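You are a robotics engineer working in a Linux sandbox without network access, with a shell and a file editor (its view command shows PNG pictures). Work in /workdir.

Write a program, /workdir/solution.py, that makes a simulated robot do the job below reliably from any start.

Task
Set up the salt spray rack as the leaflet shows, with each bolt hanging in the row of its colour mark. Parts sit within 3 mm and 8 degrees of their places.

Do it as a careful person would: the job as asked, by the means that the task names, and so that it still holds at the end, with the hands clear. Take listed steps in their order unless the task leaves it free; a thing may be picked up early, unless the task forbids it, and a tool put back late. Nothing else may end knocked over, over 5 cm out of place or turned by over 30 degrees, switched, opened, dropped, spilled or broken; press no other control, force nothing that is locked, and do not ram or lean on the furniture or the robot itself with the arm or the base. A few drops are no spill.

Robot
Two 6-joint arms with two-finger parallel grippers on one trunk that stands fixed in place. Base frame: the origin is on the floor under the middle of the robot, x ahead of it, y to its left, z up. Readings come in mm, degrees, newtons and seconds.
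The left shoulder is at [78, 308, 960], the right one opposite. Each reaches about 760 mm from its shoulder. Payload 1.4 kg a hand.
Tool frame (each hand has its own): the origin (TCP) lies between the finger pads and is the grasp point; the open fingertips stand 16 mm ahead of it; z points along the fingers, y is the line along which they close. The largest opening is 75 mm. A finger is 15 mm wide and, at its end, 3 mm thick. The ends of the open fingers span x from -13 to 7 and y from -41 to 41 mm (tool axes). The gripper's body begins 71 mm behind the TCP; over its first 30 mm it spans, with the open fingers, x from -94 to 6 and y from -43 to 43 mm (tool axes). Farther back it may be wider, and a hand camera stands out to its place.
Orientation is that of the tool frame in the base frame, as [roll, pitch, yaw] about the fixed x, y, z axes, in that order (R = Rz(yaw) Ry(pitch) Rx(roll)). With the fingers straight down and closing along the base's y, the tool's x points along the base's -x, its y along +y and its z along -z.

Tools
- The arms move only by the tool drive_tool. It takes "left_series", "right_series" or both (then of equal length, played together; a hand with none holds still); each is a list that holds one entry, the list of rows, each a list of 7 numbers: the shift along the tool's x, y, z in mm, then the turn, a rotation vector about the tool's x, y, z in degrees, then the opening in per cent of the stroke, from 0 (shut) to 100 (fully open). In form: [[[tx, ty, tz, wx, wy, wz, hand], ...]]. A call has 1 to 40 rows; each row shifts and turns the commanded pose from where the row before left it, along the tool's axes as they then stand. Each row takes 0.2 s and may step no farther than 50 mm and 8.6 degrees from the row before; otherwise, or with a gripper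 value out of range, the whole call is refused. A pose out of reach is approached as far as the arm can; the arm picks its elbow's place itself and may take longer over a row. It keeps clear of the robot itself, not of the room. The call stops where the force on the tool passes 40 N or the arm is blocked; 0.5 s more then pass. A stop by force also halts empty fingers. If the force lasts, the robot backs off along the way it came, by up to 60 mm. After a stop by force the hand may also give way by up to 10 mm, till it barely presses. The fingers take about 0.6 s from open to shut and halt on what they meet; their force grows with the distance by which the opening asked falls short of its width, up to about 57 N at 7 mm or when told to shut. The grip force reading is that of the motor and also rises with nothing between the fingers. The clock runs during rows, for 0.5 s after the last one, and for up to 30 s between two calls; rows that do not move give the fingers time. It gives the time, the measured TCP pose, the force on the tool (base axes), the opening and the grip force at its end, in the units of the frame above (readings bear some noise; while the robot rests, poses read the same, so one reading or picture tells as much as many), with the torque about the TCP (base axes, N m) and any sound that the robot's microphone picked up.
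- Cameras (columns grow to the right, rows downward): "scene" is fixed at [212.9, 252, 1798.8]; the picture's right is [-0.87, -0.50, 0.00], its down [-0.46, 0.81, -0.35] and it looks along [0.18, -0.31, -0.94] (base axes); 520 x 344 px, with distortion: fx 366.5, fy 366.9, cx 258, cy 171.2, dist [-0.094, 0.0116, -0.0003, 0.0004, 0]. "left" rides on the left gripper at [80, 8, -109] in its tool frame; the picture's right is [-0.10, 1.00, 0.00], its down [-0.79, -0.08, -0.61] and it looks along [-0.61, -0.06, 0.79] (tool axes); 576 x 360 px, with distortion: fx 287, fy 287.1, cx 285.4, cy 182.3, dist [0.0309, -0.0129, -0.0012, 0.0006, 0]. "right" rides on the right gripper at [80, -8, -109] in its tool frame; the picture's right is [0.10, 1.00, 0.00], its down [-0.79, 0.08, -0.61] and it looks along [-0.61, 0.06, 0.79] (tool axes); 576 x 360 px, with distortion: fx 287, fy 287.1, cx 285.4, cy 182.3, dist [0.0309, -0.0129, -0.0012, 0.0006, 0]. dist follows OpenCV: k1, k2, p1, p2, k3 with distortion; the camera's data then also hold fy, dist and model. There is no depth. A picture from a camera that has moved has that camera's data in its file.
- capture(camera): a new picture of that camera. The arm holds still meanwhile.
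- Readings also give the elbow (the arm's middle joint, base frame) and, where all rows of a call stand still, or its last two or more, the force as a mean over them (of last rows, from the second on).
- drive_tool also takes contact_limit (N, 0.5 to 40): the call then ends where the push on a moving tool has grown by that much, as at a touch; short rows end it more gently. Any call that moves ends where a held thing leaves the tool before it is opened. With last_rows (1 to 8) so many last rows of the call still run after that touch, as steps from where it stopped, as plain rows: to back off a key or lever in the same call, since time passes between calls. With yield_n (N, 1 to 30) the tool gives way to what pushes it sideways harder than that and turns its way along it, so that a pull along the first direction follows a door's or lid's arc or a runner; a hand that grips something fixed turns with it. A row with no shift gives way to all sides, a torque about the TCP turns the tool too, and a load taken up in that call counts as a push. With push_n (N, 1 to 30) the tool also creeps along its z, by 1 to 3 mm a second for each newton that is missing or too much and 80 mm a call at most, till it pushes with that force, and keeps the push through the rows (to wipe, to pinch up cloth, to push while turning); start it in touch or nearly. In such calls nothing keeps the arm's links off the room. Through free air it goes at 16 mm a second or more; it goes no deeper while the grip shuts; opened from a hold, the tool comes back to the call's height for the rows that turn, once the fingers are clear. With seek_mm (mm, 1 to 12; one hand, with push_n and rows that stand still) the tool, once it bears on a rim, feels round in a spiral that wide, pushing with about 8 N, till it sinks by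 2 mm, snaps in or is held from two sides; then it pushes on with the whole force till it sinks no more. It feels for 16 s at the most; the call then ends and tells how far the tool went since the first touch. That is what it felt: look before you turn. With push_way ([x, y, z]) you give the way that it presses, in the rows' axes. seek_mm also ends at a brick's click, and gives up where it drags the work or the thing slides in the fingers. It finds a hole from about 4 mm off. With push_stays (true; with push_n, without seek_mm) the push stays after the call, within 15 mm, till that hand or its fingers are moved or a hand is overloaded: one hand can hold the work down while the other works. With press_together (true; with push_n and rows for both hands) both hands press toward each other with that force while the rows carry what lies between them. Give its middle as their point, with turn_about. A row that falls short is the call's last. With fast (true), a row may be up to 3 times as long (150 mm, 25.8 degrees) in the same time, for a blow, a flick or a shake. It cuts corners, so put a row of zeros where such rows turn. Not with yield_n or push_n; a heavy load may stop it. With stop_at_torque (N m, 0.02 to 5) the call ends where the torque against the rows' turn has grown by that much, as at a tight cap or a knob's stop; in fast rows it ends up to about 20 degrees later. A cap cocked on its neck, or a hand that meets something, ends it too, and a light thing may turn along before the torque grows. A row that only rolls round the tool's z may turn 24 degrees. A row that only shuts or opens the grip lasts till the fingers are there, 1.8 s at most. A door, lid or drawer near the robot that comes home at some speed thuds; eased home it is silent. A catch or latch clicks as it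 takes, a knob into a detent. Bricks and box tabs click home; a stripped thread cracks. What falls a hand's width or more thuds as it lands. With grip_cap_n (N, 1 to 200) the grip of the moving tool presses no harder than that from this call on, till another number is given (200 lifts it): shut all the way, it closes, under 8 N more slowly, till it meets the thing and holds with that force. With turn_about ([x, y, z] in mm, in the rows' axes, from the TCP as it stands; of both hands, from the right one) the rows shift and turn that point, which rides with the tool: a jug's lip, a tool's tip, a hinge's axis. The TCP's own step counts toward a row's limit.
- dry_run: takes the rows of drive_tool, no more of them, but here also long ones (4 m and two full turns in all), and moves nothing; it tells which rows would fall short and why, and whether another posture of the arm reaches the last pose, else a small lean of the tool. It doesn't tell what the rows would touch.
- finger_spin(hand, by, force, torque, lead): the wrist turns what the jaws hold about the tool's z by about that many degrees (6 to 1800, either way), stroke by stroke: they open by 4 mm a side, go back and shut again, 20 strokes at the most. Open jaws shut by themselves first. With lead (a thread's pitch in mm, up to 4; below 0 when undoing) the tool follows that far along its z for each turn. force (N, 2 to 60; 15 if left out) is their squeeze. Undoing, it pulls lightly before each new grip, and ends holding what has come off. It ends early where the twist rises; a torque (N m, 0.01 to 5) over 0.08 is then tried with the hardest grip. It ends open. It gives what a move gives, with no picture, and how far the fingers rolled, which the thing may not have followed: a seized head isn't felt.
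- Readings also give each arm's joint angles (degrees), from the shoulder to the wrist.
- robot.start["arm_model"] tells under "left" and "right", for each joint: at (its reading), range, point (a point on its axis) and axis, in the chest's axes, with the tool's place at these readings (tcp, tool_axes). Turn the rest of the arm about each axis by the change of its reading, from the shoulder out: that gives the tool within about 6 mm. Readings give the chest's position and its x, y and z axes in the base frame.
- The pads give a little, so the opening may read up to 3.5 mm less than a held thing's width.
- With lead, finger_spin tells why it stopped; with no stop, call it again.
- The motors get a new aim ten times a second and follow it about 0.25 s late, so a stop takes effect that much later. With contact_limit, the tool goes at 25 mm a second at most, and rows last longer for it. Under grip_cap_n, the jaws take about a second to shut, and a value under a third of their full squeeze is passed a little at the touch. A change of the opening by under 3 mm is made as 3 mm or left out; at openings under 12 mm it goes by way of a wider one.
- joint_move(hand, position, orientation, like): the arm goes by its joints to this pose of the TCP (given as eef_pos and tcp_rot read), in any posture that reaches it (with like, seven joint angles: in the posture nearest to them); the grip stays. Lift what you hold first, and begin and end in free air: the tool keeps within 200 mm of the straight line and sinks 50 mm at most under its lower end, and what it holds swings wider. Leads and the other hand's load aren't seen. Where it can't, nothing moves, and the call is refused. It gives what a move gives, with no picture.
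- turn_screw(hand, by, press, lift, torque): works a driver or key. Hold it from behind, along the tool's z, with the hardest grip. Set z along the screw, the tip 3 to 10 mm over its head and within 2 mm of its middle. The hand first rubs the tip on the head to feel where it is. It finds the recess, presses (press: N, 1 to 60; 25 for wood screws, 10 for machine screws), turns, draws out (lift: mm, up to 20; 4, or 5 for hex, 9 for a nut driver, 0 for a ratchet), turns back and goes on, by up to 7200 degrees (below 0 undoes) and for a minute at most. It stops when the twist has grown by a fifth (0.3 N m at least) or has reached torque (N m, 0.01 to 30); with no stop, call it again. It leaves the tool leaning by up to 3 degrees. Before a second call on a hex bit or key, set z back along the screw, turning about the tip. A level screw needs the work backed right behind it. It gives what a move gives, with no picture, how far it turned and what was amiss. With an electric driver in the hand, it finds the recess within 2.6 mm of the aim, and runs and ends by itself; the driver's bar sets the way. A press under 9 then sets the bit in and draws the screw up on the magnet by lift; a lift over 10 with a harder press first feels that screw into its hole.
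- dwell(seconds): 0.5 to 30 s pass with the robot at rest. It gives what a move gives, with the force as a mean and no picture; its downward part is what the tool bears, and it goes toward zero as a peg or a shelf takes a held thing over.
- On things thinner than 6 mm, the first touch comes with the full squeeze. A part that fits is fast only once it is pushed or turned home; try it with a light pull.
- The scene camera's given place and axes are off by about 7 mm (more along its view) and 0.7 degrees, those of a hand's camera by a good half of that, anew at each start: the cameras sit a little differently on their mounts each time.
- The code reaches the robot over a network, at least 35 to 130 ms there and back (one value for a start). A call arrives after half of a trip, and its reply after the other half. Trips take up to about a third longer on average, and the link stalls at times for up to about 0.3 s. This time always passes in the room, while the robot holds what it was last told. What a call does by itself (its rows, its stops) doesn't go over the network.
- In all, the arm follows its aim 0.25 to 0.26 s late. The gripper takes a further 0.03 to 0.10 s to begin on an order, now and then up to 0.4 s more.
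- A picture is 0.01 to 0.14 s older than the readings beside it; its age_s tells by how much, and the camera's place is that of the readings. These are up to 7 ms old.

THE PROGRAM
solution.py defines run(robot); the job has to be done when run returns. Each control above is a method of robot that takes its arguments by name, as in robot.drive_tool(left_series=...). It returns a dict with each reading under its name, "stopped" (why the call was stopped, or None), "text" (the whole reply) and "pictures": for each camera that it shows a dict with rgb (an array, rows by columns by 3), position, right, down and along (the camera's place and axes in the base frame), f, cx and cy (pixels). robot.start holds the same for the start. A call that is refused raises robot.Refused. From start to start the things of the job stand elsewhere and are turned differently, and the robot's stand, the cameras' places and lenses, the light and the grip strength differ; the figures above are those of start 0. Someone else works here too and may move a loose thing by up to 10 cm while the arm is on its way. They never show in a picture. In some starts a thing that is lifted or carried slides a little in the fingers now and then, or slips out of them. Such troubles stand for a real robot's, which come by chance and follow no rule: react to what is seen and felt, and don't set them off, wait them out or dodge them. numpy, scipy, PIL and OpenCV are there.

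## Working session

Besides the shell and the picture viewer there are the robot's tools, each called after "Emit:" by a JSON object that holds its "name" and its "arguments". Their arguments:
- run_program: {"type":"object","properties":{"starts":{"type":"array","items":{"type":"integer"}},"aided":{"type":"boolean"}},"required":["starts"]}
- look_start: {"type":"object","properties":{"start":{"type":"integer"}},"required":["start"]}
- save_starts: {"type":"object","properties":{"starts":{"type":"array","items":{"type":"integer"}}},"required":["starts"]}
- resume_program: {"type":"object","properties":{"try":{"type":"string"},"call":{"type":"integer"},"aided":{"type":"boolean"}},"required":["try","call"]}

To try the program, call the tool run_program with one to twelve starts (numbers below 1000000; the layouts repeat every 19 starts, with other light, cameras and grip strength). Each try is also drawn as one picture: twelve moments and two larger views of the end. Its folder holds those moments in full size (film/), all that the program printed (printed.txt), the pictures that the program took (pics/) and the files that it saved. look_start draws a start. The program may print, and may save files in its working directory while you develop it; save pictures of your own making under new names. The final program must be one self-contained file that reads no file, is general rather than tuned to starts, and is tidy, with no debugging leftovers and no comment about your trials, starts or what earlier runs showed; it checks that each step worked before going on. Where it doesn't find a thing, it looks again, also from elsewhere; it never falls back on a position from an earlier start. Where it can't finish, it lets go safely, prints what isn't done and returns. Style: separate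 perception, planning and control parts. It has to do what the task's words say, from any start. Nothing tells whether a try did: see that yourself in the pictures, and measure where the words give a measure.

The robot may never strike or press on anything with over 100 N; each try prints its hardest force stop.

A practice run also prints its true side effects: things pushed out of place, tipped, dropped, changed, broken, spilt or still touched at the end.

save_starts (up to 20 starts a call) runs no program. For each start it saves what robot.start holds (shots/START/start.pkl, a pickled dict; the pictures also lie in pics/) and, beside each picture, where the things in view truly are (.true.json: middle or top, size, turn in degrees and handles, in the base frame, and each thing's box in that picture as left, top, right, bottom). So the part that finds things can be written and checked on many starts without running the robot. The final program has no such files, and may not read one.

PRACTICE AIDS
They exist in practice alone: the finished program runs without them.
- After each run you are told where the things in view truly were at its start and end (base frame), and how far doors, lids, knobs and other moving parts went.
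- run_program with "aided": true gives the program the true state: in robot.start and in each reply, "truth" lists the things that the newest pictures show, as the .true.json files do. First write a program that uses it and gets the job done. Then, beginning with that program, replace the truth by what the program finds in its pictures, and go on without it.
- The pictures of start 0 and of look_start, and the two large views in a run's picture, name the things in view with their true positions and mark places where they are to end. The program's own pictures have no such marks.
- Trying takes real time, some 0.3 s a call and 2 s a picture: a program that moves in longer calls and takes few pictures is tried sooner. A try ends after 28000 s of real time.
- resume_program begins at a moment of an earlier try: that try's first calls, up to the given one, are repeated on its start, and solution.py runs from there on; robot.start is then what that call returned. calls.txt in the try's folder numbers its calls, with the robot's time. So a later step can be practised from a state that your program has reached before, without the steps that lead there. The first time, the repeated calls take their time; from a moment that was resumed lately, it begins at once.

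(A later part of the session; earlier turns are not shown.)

```bash
cd /workdir; cat src/i_job.py src/e_scene.py dev/debug.py
```

```text
# ======================================================================================
# The job
# ======================================================================================

class Step:
    """One part of the rack: its kind and finish, and where it belongs in the base's frame."""

    def __init__(self, name, kind, place, depth, slide=0., finish=None, rests_on=None):
        self.name, self.kind, self.place, self.depth, self.slide = name, kind, place, depth, slide
        self.finish, self.rests_on = finish, rests_on
        self.tries = self.failures = 0

    def suits(self, part):
        return part.kind is self.kind and part.finish == self.finish

    def nominal(self, world):
        return Site(world.base, Pose(None, self.place), self.depth, self.slide)

    def part(self, world):
        """The part that sits in this step's place, if any."""
        return next((part for part in world.parts if self.suits(part)
                     and (np.array(self.nominal(world).error(part)) < (2.8, 6.5)).all()), None)

    def site(self, world):
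        """The place, tied to the part that carries it."""
        site, carrier = self.nominal(world), self.rests_on and self.rests_on.part(world)
        if carrier is None:
            return site
        seat = self.rests_on.nominal(world).pose
        spins = carrier.pose @ carrier.kind.spins
        carrier.pose = spins[norm(turn_of(spins.R @ seat.R.T)).argmin()]
        return Site(carrier, seat.inv() @ site.pose, self.depth, self.slide)


def leaflet_steps(rows):
    """The steps in the leaflet's order; rows tells the row that is marked for each finish."""
    deck = Step('the deck', DECK, (0, DECK_Y, DECK_Z), 10)
    tube = Step('the collector tube', TUBE, (*SOCKET, BASE_Z - 11), 11)
    return [*(Step('a nut', NUT, (x, y, BASE_Z), 20, 6) for x, y in PINS),
            *(Step('a post', POST, (x, y, BASE_Z - 10), 10) for x, y in POST_HOLES), deck,
            *(Step(f'a {finish} bolt', BOLT, (x, DECK_Y + rows[finish], DECK_Z - 42.3), 50, 8, finish, deck)
              for finish in FINISHES for x in (34, -34)),
            tube, Step('the funnel', FUNNEL, (*SOCKET, 830.5), 11, rests_on=tube)]


class Job:
    """Finds the things, and brings them to their places one after the other."""

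    TRIES = 14

    def __init__(self, robot, board):
        self.world = World(board)
        self.workers = [Worker(robot, name, self.world) for name in ('left', 'right')]
        self.steps = []
        self.rng = np.random.default_rng(2)

    def take_turn(self, worker):
        """Gives the work place to one arm."""
        for other in self.workers:
            if other is not worker:
                other.park()
        return worker

    def survey(self, worker, area, limit, near=330.):
        """Views of an area (x0, x1, y0, y1 in the board's frame)."""
        targets = self.world.board(grid(*area, 0, 30).reshape(-1, 3))
        targets[:, 2] = np.clip(15 - self.world.relief().gap(targets), 775, 850)
        return self.take_turn(worker).survey(targets, limit, near)

    def berths(self):
        """Parts, posed in all the holes and seats in which one may have come to sit."""
        seats = [(kind, (*hole, BOARD_Z)) for kind in (BOLT, POST) for hole in BLOCK_HOLES]
        seats += [(POST, (*seat, BOARD_Z + 2)) for seat in POST_SEATS]
        seats += [(DECK, DECK_SEAT), (TUBE, (*TUBE_SEAT, BOARD_Z)), (FUNNEL, (*FUNNEL_SEAT, BOARD_Z))]
        return ([Part(step.kind, step.site(self.world).pose) for step in self.steps]
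                + [Part(kind, self.world.board @ Pose(None, place)) for kind, place in seats])

    def digest(self, views, hints):
        """Checks the known parts against the views and looks for the missing ones; keeps so many new hints."""
        world = self.world
        roofed = any(step.kind is DECK and step.part(world) for step in self.steps)
        world.audit(views, [part for part in world.parts if not (roofed and part.kind is POST)])
        doubts = world.discover(views, self.berths())
        world.hints = world.hints + doubts[:hints] if world.missing() else []

    def look_around(self):
        left, right = self.workers
        for worker in self.workers:
            worker.park()
            worker.calibrate()
        views, rows = [], None
        for _ in range(3):
            views += self.survey(left, (-100, 160, -100, 380), 4) + self.survey(right, (-190, 190, -520, -40), 8)
            self.digest(views, 2)
            rows = self.world.read_marks(views)
            if rows and self.world.leaflet:
                break
        if not rows:
            raise Trouble('the colour marks do not show')
        self.steps = leaflet_steps(rows)

    def search(self):
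        """Looks closely at the first hint or, if there is none, all over the table."""
        left, right = self.workers
        if self.world.hints:
            x, y, _ = self.world.board.inv()(self.world.hints.pop(0))
            self.digest(self.survey(left if y > 60 else right, (x - 105, x + 105, y - 105, y + 105), 5, 260), 0)
        else:
            self.digest(self.survey(left, (-220, 200, -40, 560), 6) + self.survey(right, (-220, 200, -580, 40), 10), 2)

    def plan(self, step, parts, loose):
        """The next carry for a step: of one of these parts or, if none can be gripped, of a loose neighbour."""
        def whim(count):
            return self.rng.uniform(0, min(4 * step.failures, 12), count)

        trackers = [worker.tracker for worker in self.workers]
        neighbours = [other for other in loose if other.kind is not DECK
                      and any(0 < norm(other.middle - part.middle) < 90 for part in parts)]
        for choice, goal in ((parts, step.site(self.world)), (neighbours, None)):
            for play in (PICK_PLAY, PICK_PLAY - 5):
                hops = [hop for hop in (plan_hop(self.world, trackers, part, goal, play, whim) for part in choice) if hop]
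                if hops:
                    return min(hops, key=lambda hop: hop.cost)
        raise Trouble(f'there is no way to grip {step.name}')

    def work_on(self, step):
        """One search or one carry toward getting a step done."""
        world = self.world
        placed = [other.part(world) for other in self.steps]
        loose = [part for part in world.parts if part not in placed]
        parts = [part for part in loose if step.suits(part)]
        if world.hints or not parts:
            return self.search()
        hop = self.plan(step, parts, loose)
        worker = self.take_turn(next(worker for worker in self.workers if worker.tracker is hop.tracker))
        try:
            worker.pick(hop)
            worker.put(hop.site)
        finally:
            worker.recover()

    def undone(self):
        return [step for step in self.steps if step.part(self.world) is None]

    def build(self):
        """Works on the first step that is not done, till all are."""
        while self.undone():
            step = self.undone()[0]
            step.tries += 1
            if step.tries > self.TRIES:
                raise Trouble(f'too many tries for {step.name}')
            print('STEP', step.name, step.place, 'try', step.tries)  # DEBUG
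            if step.failures > 2: raise Trouble('debug cap')  # DEBUG
            try:
                self.work_on(step)
            except Trouble as trouble:
                print(f'{step.name}: {trouble}')
                step.failures += 1

    def run(self):
        try:
            self.look_around()
            for _ in range(3):
                self.build()
                self.digest(self.survey(self.workers[1], (-60, 60, -130, 130), 4, 240), 0)
                if not self.undone():
                    break
        except Trouble as trouble:
            print('Giving up:', trouble)
        for worker in self.workers:
            try:
                worker.park()
            except Trouble as trouble:
                print(f'The {worker.arm.name} hand is not parked: {trouble}')
        for step in self.undone():
            print('Not done:', step.name)
        print('The rack is set up.' if self.steps and not self.undone() else 'The rack is not finished.')


def run(robot):
    """Finds the board, in the scene's picture or else in new ones, and does the job."""
    remember_truth(robot)  # DEBUG
    board = find_board(View(robot.start['pictures']['scene']))
    for camera in ('scene', 'right', 'left'):
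        board = board or find_board(View(robot.capture(camera=camera)['pictures'][camera]))
    if board is None:
        print('The rack is not begun: its board does not show.')
    else:
        Job(robot, board).run()


# ======================================================================================
# Perception: what is known of the work place
# ======================================================================================

FLOOR = Body(None, Pose())


class Site:
    """A place for a part on a carrier body.

    depth: how far the part goes in; slide: how far above its seat it may be let go;
    lands: the pose in which it comes to rest, if it is let go leaning."""

    def __init__(self, carrier, local, depth=0., slide=0., lands=None):
        self.carrier, self.local, self.depth, self.slide, self.lands = carrier, local, depth, slide, lands

    @property
    def pose(self):
        return self.carrier.pose @ self.local

    def error(self, part):
        """How far the part is from sitting here, in mm and in degrees."""
        if part.kind.period:
            turn = norm(turn_of((part.pose @ part.kind.spins).R @ self.pose.R.T)).min()
        else:
            turn = min(angle(way * part.pose.axis, self.pose.axis) for way in ((1, -1) if part.kind is POST else (1,)))
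        return norm(part.middle - self.pose(part.kind.middle)), turn


class World:
    """The fixtures and all parts that are not in a hand.

    lost: parts that did not show where they were thought to be; hints: places to search first."""

    def __init__(self, board):
        self.board = board
        self.fixtures = [Body(shape(), board) for shape in (table_shape, board_shape, base_shape)]
        self.block, self.base = (Body(body.shape, board) for body in self.fixtures[1:])
        self.platform = Body(PLATFORM, Pose())
        self.leaflet = self.cloth = None
        self.lost, self.hints = [], []
        self.parts = [Part(POST, board @ Pose(None, (x, y, BOARD_Z + 2))) for x, y in POST_SEATS]
        self.parts.append(Part(DECK, board @ Pose(None, DECK_SEAT)))

    @property
    def busy(self):
        """Leaflet and cloth; till the leaflet is found, the whole strip in which it may stand counts."""
        leaflet = self.leaflet or Body(leaflet_shape(390), self.board @ Pose(None, (LEAFLET_X - 15, 0, 0)))
        return [leaflet] + ([self.cloth] if self.cloth else [])

    def others(self, *without):
        return self.busy + [part for part in self.parts if part not in without]

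    def relief(self, *without):
        return Relief(self.fixtures + [self.platform] + self.others(*without) + self.lost)

    def refit(self, body, views, shift=(1.5, 1.5, .5), turn=(1, 1, 6), screens=(), least=.34):
        """Fits a body anew: True if it shows where it was thought to be, None if it is out of sight."""
        screens = [other for other in self.fixtures if other.shape is not body.shape] + self.others(body) + list(screens)
        belief = information(shift, turn)
        fit = fit_body(body.shape, body.pose, views, belief, screens)
        if fit.visible < 25:
            return None
        if fit.traced < .5:
            fit = max([fit] + [fit_body(body.shape, start, views, belief, screens, prior=body.pose)
                               for start in scatter(body.pose, np.linalg.inv(belief), 9)[1:]],
                      key=lambda option: option.traced)
        print('    refit', body.kind.name if isinstance(body, Part) else 'base', round(fit.traced, 2), round(fit.visible), body.pose.twist_to(fit.pose))  # DEBUG
        if fit.traced > least:
            body.pose = fit.pose
        return fit.traced > least

    def lose(self, part):
        if part in self.parts:
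            self.parts.remove(part)
        self.lost.append(part)
        self.hints.append(part.middle)

    def audit(self, views, parts):
        """Checks these parts against the views that were taken near them."""
        for part in parts:
            near = [view for view in views if norm(view.pose.p - part.middle) < 420 and view.sees(part.middle)]
            if len(near) > 1 and self.refit(part, near, (1.5, 1.5, .5), (1, 1, 3)) is False:
                self.lose(part)

    def missing(self):
        """The kinds of the parts whose place is not known."""
        known = [part.kind for part in self.parts]
        return [kind for kind in KINDS for _ in range(kind.count - known.count(kind))]

    def discover(self, views, berths=()):
        """Searches the views for the missing parts: where they were, in the berths (parts posed where
        one may be stuck), then anywhere. Gives the places that need a closer look."""
        self.leaflet = self.leaflet or find_leaflet(views, self.board)
        self.cloth = self.cloth or find_cloth(views, self.board, self.fixtures)
        for guess in (*self.lost, *berths):
            if (guess.kind in self.missing() and all(norm(guess.middle - part.middle) > 12 for part in self.parts)
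                    and self.refit(guess, views, (2, 2, 1), (2, 2, 20), least=.4)):
                guess.studied = True
                self.adopt([guess], views)
        if not self.missing():
            return []
        ground = Relief(self.fixtures + self.busy[:1] + [part for part in self.parts if part.kind is DECK])
        found, doubts = find_parts(views, self.missing(), self.fixtures + self.parts, self.busy, ground)
        for part in found:
            part.pose = levelled(part, ground)
        self.adopt(found, views)
        return doubts

    def adopt(self, found, views):
        """Takes in parts that were found; each bolt gets one of the finishes that are missing."""
        screens = self.fixtures + self.others() + found
        tones = [(part, tone(views, part, self.board, screens)) for part in found if part.kind is BOLT]
        tones = [(part, seen) for part, seen in tones if seen is not None]
        known = [part.finish for part in self.parts]
        open_ = [finish for finish in FINISHES for _ in range(2 - known.count(finish))]
        finishes = sort_by_tone([seen for _, seen in tones], open_, BOLT_TONES)
        for index, finish in finishes.items():
            tones[index][0].finish = finish
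        self.parts += [part for part in found if part.kind is not BOLT] + [tones[index][0] for index in finishes]
        self.lost = [part for part in self.lost if part not in self.parts and part.kind in self.missing()]
        for part in found: print('  found', part.kind.name, part.finish, part.middle, part.pose.axis)  # DEBUG

    def read_marks(self, views):
        """The row that is marked for each finish; None unless all three marks show."""
        marks = [Body(Shape().box(MARK_X - 7, MARK_X + 7, DECK_Y + row - 15, DECK_Y + row + 15, BASE_Z - .1, BASE_Z),
                      self.board) for row in ROWS]
        tones = [tone(views, mark, self.board, self.fixtures + self.others()) for mark in marks]
        if any(seen is None for seen in tones):
            return None
        return {finish: ROWS[index] for index, finish in sort_by_tone(tones, FINISHES, MARK_TONES).items()}


import pickle, time
np.set_printoptions(precision=2, suppress=True, linewidth=170)
COUNT, TRUE, TRACES = [0], {}, []
CENTRES = {'nut': 7, 'bolt': 30, 'tube': 42.5, 'funnel': 24, 'post': 38, 'deck': 15}
def remember_truth(robot):
    for t in robot.start.get('truth') or []:
        if t['name'].endswith('base') or t['name'].endswith('board'): TRUE['base'] = t['centre']
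def truth_of(worker, part):
    if not getattr(worker, 'truth', None) or 'base' not in TRUE: return None
    W = worker.world.board @ Pose(None, (-TRUE['base'][0], -TRUE['base'][1], 0))
    c = part.pose(vec(0, 0, CENTRES[part.kind.name]))
    ts = [t for t in worker.truth if t['name'].split()[-1] == part.kind.name]
    if not ts: return None
    t = min(ts, key=lambda t: norm(W(vec(*t['centre'])) - c))
    return c - W(vec(*t['centre'])), t
def check_held(worker):
    r = truth_of(worker, worker.carried()[0])
    if r: print('      held err', r[0], 'tilt', round(angle(worker.carried()[0].pose.axis, UP), 1), r[1].get('tilt'))
def log_trace(arm, path, driven, free):
    TRACES.append((arm.name, np.array(path), arm.joints, driven, free, arm.opening, arm.order))
    pickle.dump(TRACES, open('traces.pkl', 'wb'))
def note(tag, worker, view, *values):
    COUNT[0] += 1
    print('   ', tag, COUNT[0], worker.arm.name[0], 't', worker.arm.reply['time_s'], *values)
    for part in worker.world.parts:
        r = view.sees(part.middle) and truth_of(worker, part)
        if r and 3 < norm(r[0]) and not getattr(part, 'told', 0) and COUNT[0] > 12 and norm(part.middle - view.pose.p) < 300:
            part.told = 1; print('      OFF', part.kind.name, part.middle, r[0], r[1].get('tilt'))
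    with open(f'v{COUNT[0]:03d}.pkl', 'wb') as f:
        pickle.dump(dict(rgb=cv2.imencode('.png', view.rgb)[1], focal=view.focal, centre=view.centre, R=view.pose.R, p=view.pose.p, board=(worker.world.board.R, worker.world.board.p),
                         mount=(worker.camera.mount.R, worker.camera.mount.p), opening=worker.arm.opening, truth=getattr(worker, 'truth', None), base=TRUE.get('base'),
                         parts=[(p.kind.name, p.pose.R, p.pose.p) for p in worker.world.parts + worker.carried()]), f)
```

```bash
cd /workdir; cat src/c_vision.py src/d_world.py
```

```text
# ======================================================================================
# Perception: fitting known shapes to the edges in pictures
# ======================================================================================

class View:
    """A picture without distortion, its edge field and the pose of its camera."""

    def __init__(self, picture):
        height, width = picture['rgb'].shape[:2]
        self.focal = vec(picture['f'], picture.get('fy', picture['f']))
        self.centre = vec(picture['cx'], picture['cy'])
        lens = np.array([[self.focal[0], 0, self.centre[0]], [0, self.focal[1], self.centre[1]], [0, 0, 1]])
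        us, vs = cv2.initUndistortRectifyMap(lens, np.array(picture.get('dist', np.zeros(5)), float),
                                             None, lens, (width, height), cv2.CV_32FC1)
        self.rgb = cv2.remap(np.ascontiguousarray(picture['rgb']), us, vs, cv2.INTER_CUBIC,
                             borderMode=cv2.BORDER_REPLICATE)
        self.free = (us > 1) & (vs > 1) & (us < width - 2) & (vs < height - 2)
        self.free[[0, -1]] = self.free[:, [0, -1]] = False
        left, _, right = np.linalg.svd(np.column_stack([picture[k] for k in ('right', 'down', 'along')]))
        self.pose = Pose(left @ right, picture['position'])
        smooth = cv2.GaussianBlur(self.rgb.astype(np.float32), (0, 0), .7)
        smooth *= 170 / max(np.percentile(smooth.mean(2), 80), 60)
        du, dv = cv2.Scharr(smooth, -1, 1, 0) / 32, cv2.Scharr(smooth, -1, 0, 1) / 32
        self.tensor = np.dstack([(du * du).mean(2), (du * dv).mean(2), (dv * dv).mean(2)])
        self.grain = max(1., float(np.sqrt(np.percentile(self.tensor[..., 0] + self.tensor[..., 2], 40))))

    def project(self, points):
        local = (points - self.pose.p) @ self.pose.R
        pixels = local[..., :2] / np.maximum(local[..., 2:], 1) * self.focal + self.centre
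        return np.where(local[..., 2:] > 15, pixels, -1e4)

    def lookup(self, image, pixels):
        return image.reshape(-1, *image.shape[2:])[cell_index(pixels[..., 1], pixels[..., 0], image.shape)]

    def sees(self, points):
        return self.lookup(self.free, self.project(points))

    def cover(self, bodies, grow=0):
        """The pixels that the bodies cover."""
        mask = np.zeros(self.free.shape, np.uint8)
        for body in bodies:
            for hull in body.hulls():
                local = (hull - self.pose.p) @ self.pose.R
                ahead, behind = local[local[:, 2] > 20], local[local[:, 2] <= 20]
                if len(ahead):
                    share = (ahead[:, None, 2:] - 20) / (ahead[:, None, 2:] - behind[None, :, 2:])
                    local = np.vstack([ahead, (ahead[:, None] + share * (behind - ahead[:, None])).reshape(-1, 3)])
                    pixels = (local[:, :2] / local[:, 2:] * self.focal + self.centre).round().astype(np.int32)
                    cv2.fillConvexPoly(mask, cv2.convexHull(pixels), 1)
        kernel = cv2.getStructuringElement(cv2.MORPH_ELLIPSE, (2 * abs(grow) + 1,) * 2)
        return (cv2.dilate if grow >= 0 else cv2.erode)(mask, kernel) > 0

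    def contrast(self, tensor, normals):
        """How clearly (0 to 1) the edge field shows an edge across the normals, and its strength."""
        a, b = normals[..., 0], normals[..., 1]
        across = tensor[..., 0] * a * a + 2 * tensor[..., 1] * a * b + tensor[..., 2] * b * b
        strength = np.sqrt(np.maximum(4 * across - 3 * (tensor[..., 0] + tensor[..., 2]), 0))
        above = np.maximum(strength - 1.2 * self.grain, 0)
        return above / (above + 4), strength

    def normals(self, points, steps):
        """Pixels of edge samples, the edge's normals there, and how much each sample counts."""
        pixels = self.project(points)
        along = (self.project(points + .1 * steps) - pixels) * 10
        return pixels, unit(along)[..., ::-1] * [-1, 1], np.minimum(norm(along) / 3, 1)

    def match(self, points, steps, reach):
        """For each edge sample: the offset to the nearest clear edge (px), its gradient by the
        sample's place (px/mm), its weight, and the weight that a perfect match would have."""
        pixels, normals, full = self.normals(points, steps)
        full = full * self.lookup(self.free, pixels)
        offsets = np.arange(-reach - .5, reach + .6, .5)
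        probes = (pixels[:, None] + offsets[:, None] * normals[:, None]).astype(np.float32)
        clear, strength = self.contrast(cv2.remap(self.tensor, probes, None, cv2.INTER_LINEAR), normals[:, None])
        peak = (strength[:, 1:-1] > strength[:, :-2]) & (strength[:, 1:-1] >= strength[:, 2:])
        clear = peak * (clear * self.lookup(self.free, probes))[:, 1:-1]
        best, row = (clear * np.exp(-(offsets[1:-1] / reach) ** 2)).argmax(1), np.arange(len(points))
        before, at, after = (strength[row, best + k] for k in range(3))
        offset = offsets[best + 1] + np.clip(.25 * (before - after) / np.minimum(before - 2 * at + after, -1e-6), -.5, .5)
        local = (points - self.pose.p) @ self.pose.R
        depth, scaled = np.maximum(local[:, 2:], 15), normals * self.focal
        gradient = np.hstack([scaled, -(scaled * local[:, :2]).sum(1, keepdims=True) / depth]) / depth
        return offset, gradient @ self.pose.R.T, clear[row, best] * full, full


class Fit:
    """Outcome of an edge fit: the pose, its information matrix, and the amounts of edge in sight and matched.

    share is the matched part of what is in sight; traced is the same with faint edges counted as well."""

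    def __init__(self, pose, information, visible, matched, faint):
        self.pose, self.information, self.visible, self.matched = pose, information, visible, matched
        self.share, self.traced = matched / (visible + 3), faint / (visible + 3)


def information(shift, turn, frame=np.eye(3)):
    """Information matrix of a twist with these standard deviations along a frame's axes."""
    matrix = np.zeros((6, 6))
    matrix[:3, :3] = frame @ np.diag(np.ones(3) / np.square(shift)) @ frame.T
    matrix[3:, 3:] = frame @ np.diag(np.ones(3) / np.square(turn)) @ frame.T
    return matrix


def fit_edges(observe, pose, prior, belief, reaches):
    """Moves a pose till its edges lie on those in the pictures, held by a belief about a prior pose.

    observe(pose, reach) gives the matches: offsets, their Jacobian by a twist and a swell, weights, full weights."""
    belief = block_diag(belief, 1)
    for reach in reaches:
        offset, jacobian, weight, full = observe(pose, reach)
        step, scale, pull = np.zeros(7), max(reach / 3, .6), belief[:, :6] @ pose.twist_to(prior)
        for _ in range(3):
            robust = weight / (1 + ((offset - jacobian @ step) / scale) ** 2) / (1.5 * scale) ** 2
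            gained = jacobian.T @ (jacobian * robust[:, None])
            step = np.linalg.solve(gained + belief, jacobian.T @ (robust * offset) + pull)
        pose = pose.moved(step[:6])
    met = weight * np.exp(-(offset - jacobian @ step) ** 2 / 1.5)
    return Fit(pose, gained[:6, :6], full.sum(), met.sum(), (4 * met * full / (full + 3 * weight + 1e-9)).sum())


def matches(view, points, steps, reach, centre, swell=0.):
    """Edge matches with their Jacobian by a twist of the samples about a centre, and by a swell of that share
    in size: how large a small thing looks tells little of its distance."""
    if not len(points):
        return np.zeros(0), np.zeros((0, 7)), np.zeros(0), np.zeros(0)
    offset, gradient, weight, full = view.match(points, steps, reach)
    growth = swell * ((points - points.mean(0)) * gradient).sum(1, keepdims=True)
    return offset, np.hstack([gradient, np.radians(np.cross(points - centre, gradient)), growth]), weight, full


def joined(parts):
    return [np.concatenate(column) for column in zip(*parts)]


def fit_body(shape, pose, views, belief, others=(), reaches=(5, 4, 3, 2, 2), prior=None, offset=Pose()):
    """The pose that fits the views best, of a frame in which the shape has the given offset."""
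    sights, swell = {}, .4 / np.ptp(np.vstack(shape.hulls), axis=0)[:2].max()

    def observe(at, reach):
        if reach not in sights:
            back = at.inv()
            sights[reach] = [(back(points), steps @ at.R) for points, steps in (
                Body(shape, at @ offset).edges(view.pose.p, others) for view in views)]
        return joined([matches(view, at(points), steps @ at.R.T, reach, at.p, swell)
                       for view, (points, steps) in zip(views, sights[reach])])

    return fit_edges(observe, pose, prior or pose, belief, reaches)


def visible_edges(view, bodies, screens=()):
    """Edge samples of all bodies that lie in front of the camera and are not hidden."""
    points, steps = joined([body.edges(view.pose.p) for body in bodies])
    pixels = view.project(points)
    keep = (np.abs(pixels - view.centre) < view.centre + 60).all(1)
    for body in (*bodies, *screens):
        keep[keep] = ~body.hides(points[keep], view.pose.p)
    return points[keep], steps[keep]


def fit_carrier(sights, mount, prior, belief, starts, reaches):
    """The pose of a frame that carries a camera, from (view, points, steps) seen by that camera."""
    def observe(at, reach, thin=1):
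        found = []
        for view, points, steps in sights:
            view.pose = at @ mount
            offset, jacobian, weight, full = matches(view, points[::thin], steps[::thin], reach, at.p)
            found.append((offset, -jacobian, weight, full))
        return joined(found)

    if len(starts) > 1:
        thin = 1 + sum(len(sight[1]) for sight in sights) // 400
        rough = [fit_edges(lambda at, reach: observe(at, reach, thin), start, prior, belief, (10, 7, 4, 2))
                 for start in starts]
        starts = [max(rough, key=lambda fit: fit.matched).pose]
    fit = fit_edges(observe, starts[0], prior, belief, reaches)
    for view, _, _ in sights:
        view.pose = fit.pose @ mount
    return fit


def scatter(pose, covariance, count):
    """The pose and others drawn about it."""
    twists = np.random.default_rng(0).multivariate_normal(np.zeros(6), covariance, count - 1)
    return [pose] + [pose.moved(twist) for twist in twists]


# ======================================================================================
# Perception: where the fixtures and the hands are
# ======================================================================================

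class Trouble(Exception):
    """Something that keeps a step from being done as planned."""


def find_board(view):
    """The board's pose from the scene picture: bare wood with grey plates, on the blue table."""
    cell = 6.
    xs, ys = np.meshgrid(np.arange(-100, 1100, cell), np.arange(-900, 900, cell), indexing='ij')
    pixels = view.project(np.dstack([xs, ys, np.full_like(xs, BOARD_Z)]))
    colour = view.lookup(view.rgb, pixels).astype(np.float32)
    seen = view.lookup(view.free, pixels)
    warmth = (colour[..., 0] - colour[..., 2]) / (colour[..., 0] + colour[..., 2] + 60)
    warmth = (np.clip(warmth - np.median(warmth[seen]), -.15, .15) * seen).astype(np.float32)
    us, vs = np.meshgrid(np.arange(-45, 46) * cell, np.arange(-85, 86) * cell, indexing='ij')
    best = (-1, None)
    for yaw in np.arange(-30, 31, 2.):
        x, y, _ = np.moveaxis(np.dstack([us, vs, 0 * us]) @ rot([0, 0, yaw]), -1, 0)
        pattern = np.where((abs(x) < 130) & (abs(y) < 400), 1., -1. * ((abs(x) < 190) & (abs(y) < 450)))
        pattern[(abs(x) < 60) & (abs(y) < 140) | (abs(x - DECK_SEAT[0]) < 56) & (abs(y - DECK_SEAT[1]) < 87)] = -.5
        _, score, _, (j, i) = cv2.minMaxLoc(cv2.matchTemplate(warmth, pattern.astype(np.float32), cv2.TM_CCORR_NORMED))
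        if score > best[0]:
            best = (score, Pose(rot([0, 0, yaw]), (xs[i + 45, 0], ys[0, j + 85], 0)))
    return best[1] if best[0] > .35 else None


class HandTracker:
    """Learns from pictures how a hand's true pose differs from what its motors read (a Kalman filter).

    State: joint offsets, joint play, a drifting rest, sag of three joints, tool offset, foot offset."""

    DRIFT = vec(.07, .1, .1, .12, .1, .12)
    PLAY = .15
    SPREAD = np.concatenate([[.8, .8, 1.2, 2., 2.5, 2.5], [PLAY] * 6, DRIFT, [1., 1., 1.5],
                             [4, 4, 4, .8, .8, .8], [16, 16, 4, .3, .3, 1.2]])

    def __init__(self, kinematics):
        self.kinematics = kinematics
        self.state = np.zeros(len(self.SPREAD))
        self.covariance = np.diag(self.SPREAD ** 2)
        self.joints, self.lean = None, np.zeros(6)

    def follow(self, joints, lean):
        """Takes a new reading; lean tells to which side each joint was last driven."""
        if self.joints is not None:
            keep = np.ones(len(self.state))
            keep[12:18] = np.exp(-norm(joints - self.joints) / 25)
            self.state *= keep
            self.covariance = self.covariance * np.outer(keep, keep) + np.diag((1 - keep ** 2) * self.SPREAD ** 2)
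        self.joints, self.lean = joints, lean

    def _levers(self, joints):
        tool, elbow, wrist = self.kinematics.links(joints)
        hand, foot = tool(vec(-HAND_ASIDE, 0, -100)), self.kinematics.foot
        reach = [norm((point - foot)[..., :2]) for point in (hand, elbow, wrist)]
        levers = np.zeros(np.shape(joints))
        levers[..., 1:4] = np.stack([reach[0] - 400, reach[0] - reach[1] - 250, reach[0] - reach[2]], -1) / 300
        return levers

    def _bend(self, joints):
        return (self.state[:6] + self.state[6:12] * self.lean + self.state[12:18]
                + np.pad(self.state[18:21], (1, 2)) * self._levers(joints))

    def ends(self):
        """The offsets of the arm's foot and of its tool."""
        return Pose().moved(self.state[27:], self.kinematics.foot), Pose().moved(self.state[21:27])

    def pose(self, joints=None):
        """The true pose of the tool at these readings (the present ones if left out)."""
        joints = self.joints if joints is None else joints
        foot, tool = self.ends()
        return foot @ self.kinematics.forward(joints + self._bend(joints)) @ tool

    def readings(self, pose):
        """The joint readings at which the tool truly has this pose (or these poses)."""
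        foot, tool = self.ends()
        joints = self.kinematics.inverse(foot.inv() @ pose @ tool.inv())
        return joints - self._bend(joints - self._bend(joints))

    def _sensitivity(self):
        jacobian, pose = self.kinematics.jacobian(self.joints), self.pose()
        foot = np.eye(6)
        foot[:3, 3:] = -np.radians(skew(pose.p - self.kinematics.foot))
        return np.hstack([jacobian, jacobian * self.lean, jacobian, (jacobian * self._levers(self.joints))[:, 1:4],
                          np.kron(np.eye(2), pose.R), foot])

    def spread(self):
        """Covariance of the present pose, as a twist."""
        sensitivity = self._sensitivity()
        return sensitivity @ self.covariance @ sensitivity.T + np.diag([.02] * 3 + [.001] * 3)

    def learn(self, fit):
        """Takes in a pose that was fitted to a picture with spread() as its prior."""
        spread = self.spread()
        gain = self.covariance @ self._sensitivity().T @ np.linalg.inv(spread)
        after = np.linalg.inv(np.linalg.inv(spread) + fit.information / 3)
        for _ in range(2):
            self.state = self.state + gain @ self.pose().twist_to(fit.pose)
        self.covariance = self.covariance - gain @ (spread - after) @ gain.T


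class HandCamera:
    """The camera on a hand: finds its mount from the fingers, and its pose from the fixtures."""

    def __init__(self, tracker):
        self.tracker, self.mount, self.sample = tracker, None, None

    def calibrate(self, shots, reading):
        """shots are (picture, opening) pairs taken with the tool's pose read as reading."""
        views = [View(picture) for picture, _ in shots]
        nominal = Pose((reading.inv() @ views[0].pose).R, (80, 8 * self.tracker.kinematics.side, -109))
        hands = [hand_shape(opening) for _, opening in shots]
        belief = information(4, .4)
        self.mount = fit_carrier([(view, hand.points, hand.tangents) for view, hand in zip(views, hands)], Pose(),
                                 nominal, belief, scatter(nominal, np.linalg.inv(belief), 16), (4, 3, 2, 2)).pose
        self.sample = views[-1]
        self.sample.free &= ~self.sample.cover([Body(hands[-1], Pose())], 3)

    def locate(self, picture, opening, landmarks, screens):
        """The view with its true pose and without the hand's pixels, and whether the landmarks bear that pose out."""
        view = View(picture)
        view.pose = self.mount
        view.free &= ~view.cover([Body(hand_shape(opening), Pose())], 3)
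        prior, spread = self.tracker.pose(), self.tracker.spread()
        doubt = np.sqrt(np.trace(spread[:3, :3])) + 5 * np.sqrt(np.trace(spread[3:, 3:]))
        for widen, count in ((1, 1 if doubt < 6 else 40), (9 if doubt < 6 else 2, 40 if doubt < 6 else 160)):
            starts = scatter(prior, widen * spread, count)
            for reaches in ((6, 4, 3), (2, 2)):
                view.pose = starts[0] @ self.mount
                fit = fit_carrier([(view, *visible_edges(view, landmarks, screens))], self.mount, prior,
                                  np.linalg.inv(widen * spread), starts, reaches)
                starts = [fit.pose]
            view.fit = fit  # DEBUG
            if fit.share > .35 and fit.matched > 20:
                self.tracker.learn(fit)
                return view, True
        view.pose = prior @ self.mount
        return view, False


def centred(pose, hold):
    """A part's pose in the tool frame, after the fingers have squared it and drawn it to their middle."""
    turn = align(pose.R @ hold.R[:, 1], vec(0, 1, 0)) @ pose.R
    return Pose(turn, pose(hold.p) * [1, 0, 1] - turn @ hold.p)


def rolled(part, opening):
    """A held part's pose; a hexagon that leaves the fingers at this opening has rolled onto its flats."""
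    if part.kind.period != 60 or opening > 24.8:
        return part.pose
    spin = np.degrees(np.arctan2(part.pose.R[1, 0], part.pose.R[1, 1]))
    return part.pose @ Pose(rot(-((spin + 30) % 60 - 30) * UP))


def fit_held(held, view, mount, belief):
    """A held part's pose in the tool frame, and whether it has slid there.

    belief is the information matrix of its pose so far. A slide is accepted only where it shows plainly."""
    tool = view.pose @ mount.inv()
    part = tool @ held.pose
    grip = Pose(part.R, tool(vec(0, 0, 9)))
    offset, loose = grip.inv() @ part, information((3, .6, 3), (1, 8, 2), tool.R)
    kept = fit_body(held.shape, grip, [view], belief, offset=offset)
    starts = scatter(grip, np.linalg.inv(loose), 1 if kept.traced > .55 else 14)
    if kept.traced < .3:
        starts += [grip.moved(np.append(np.zeros(3), swing * tool.R[:, 1])) for swing in range(-96, 97, 8)]
    moved = max((fit_body(held.shape, start, [view], loose, prior=grip, offset=offset) for start in starts),
                key=lambda fit: fit.traced * (fit.visible > .5 * kept.visible))
    pixels = [view.project((fit.pose @ offset)(held.kind.skin)) for fit in (kept, moved)]
    slid = moved.traced > max(kept.traced + .07, .4) and norm(pixels[1] - pixels[0]).mean() > 1.2
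    print('    inspect', 'SLID' * int(slid), round(kept.traced, 2), round(moved.traced, 2), round(kept.visible), round(norm(pixels[1] - pixels[0]).mean(), 1), held.pose.twist_to(tool.inv() @ kept.pose @ offset), held.pose.twist_to(tool.inv() @ moved.pose @ offset))  # DEBUG
    if not slid and kept.traced < .3:
        return held.pose, False
    return tool.inv() @ (moved if slid else kept).pose @ offset, slid
```

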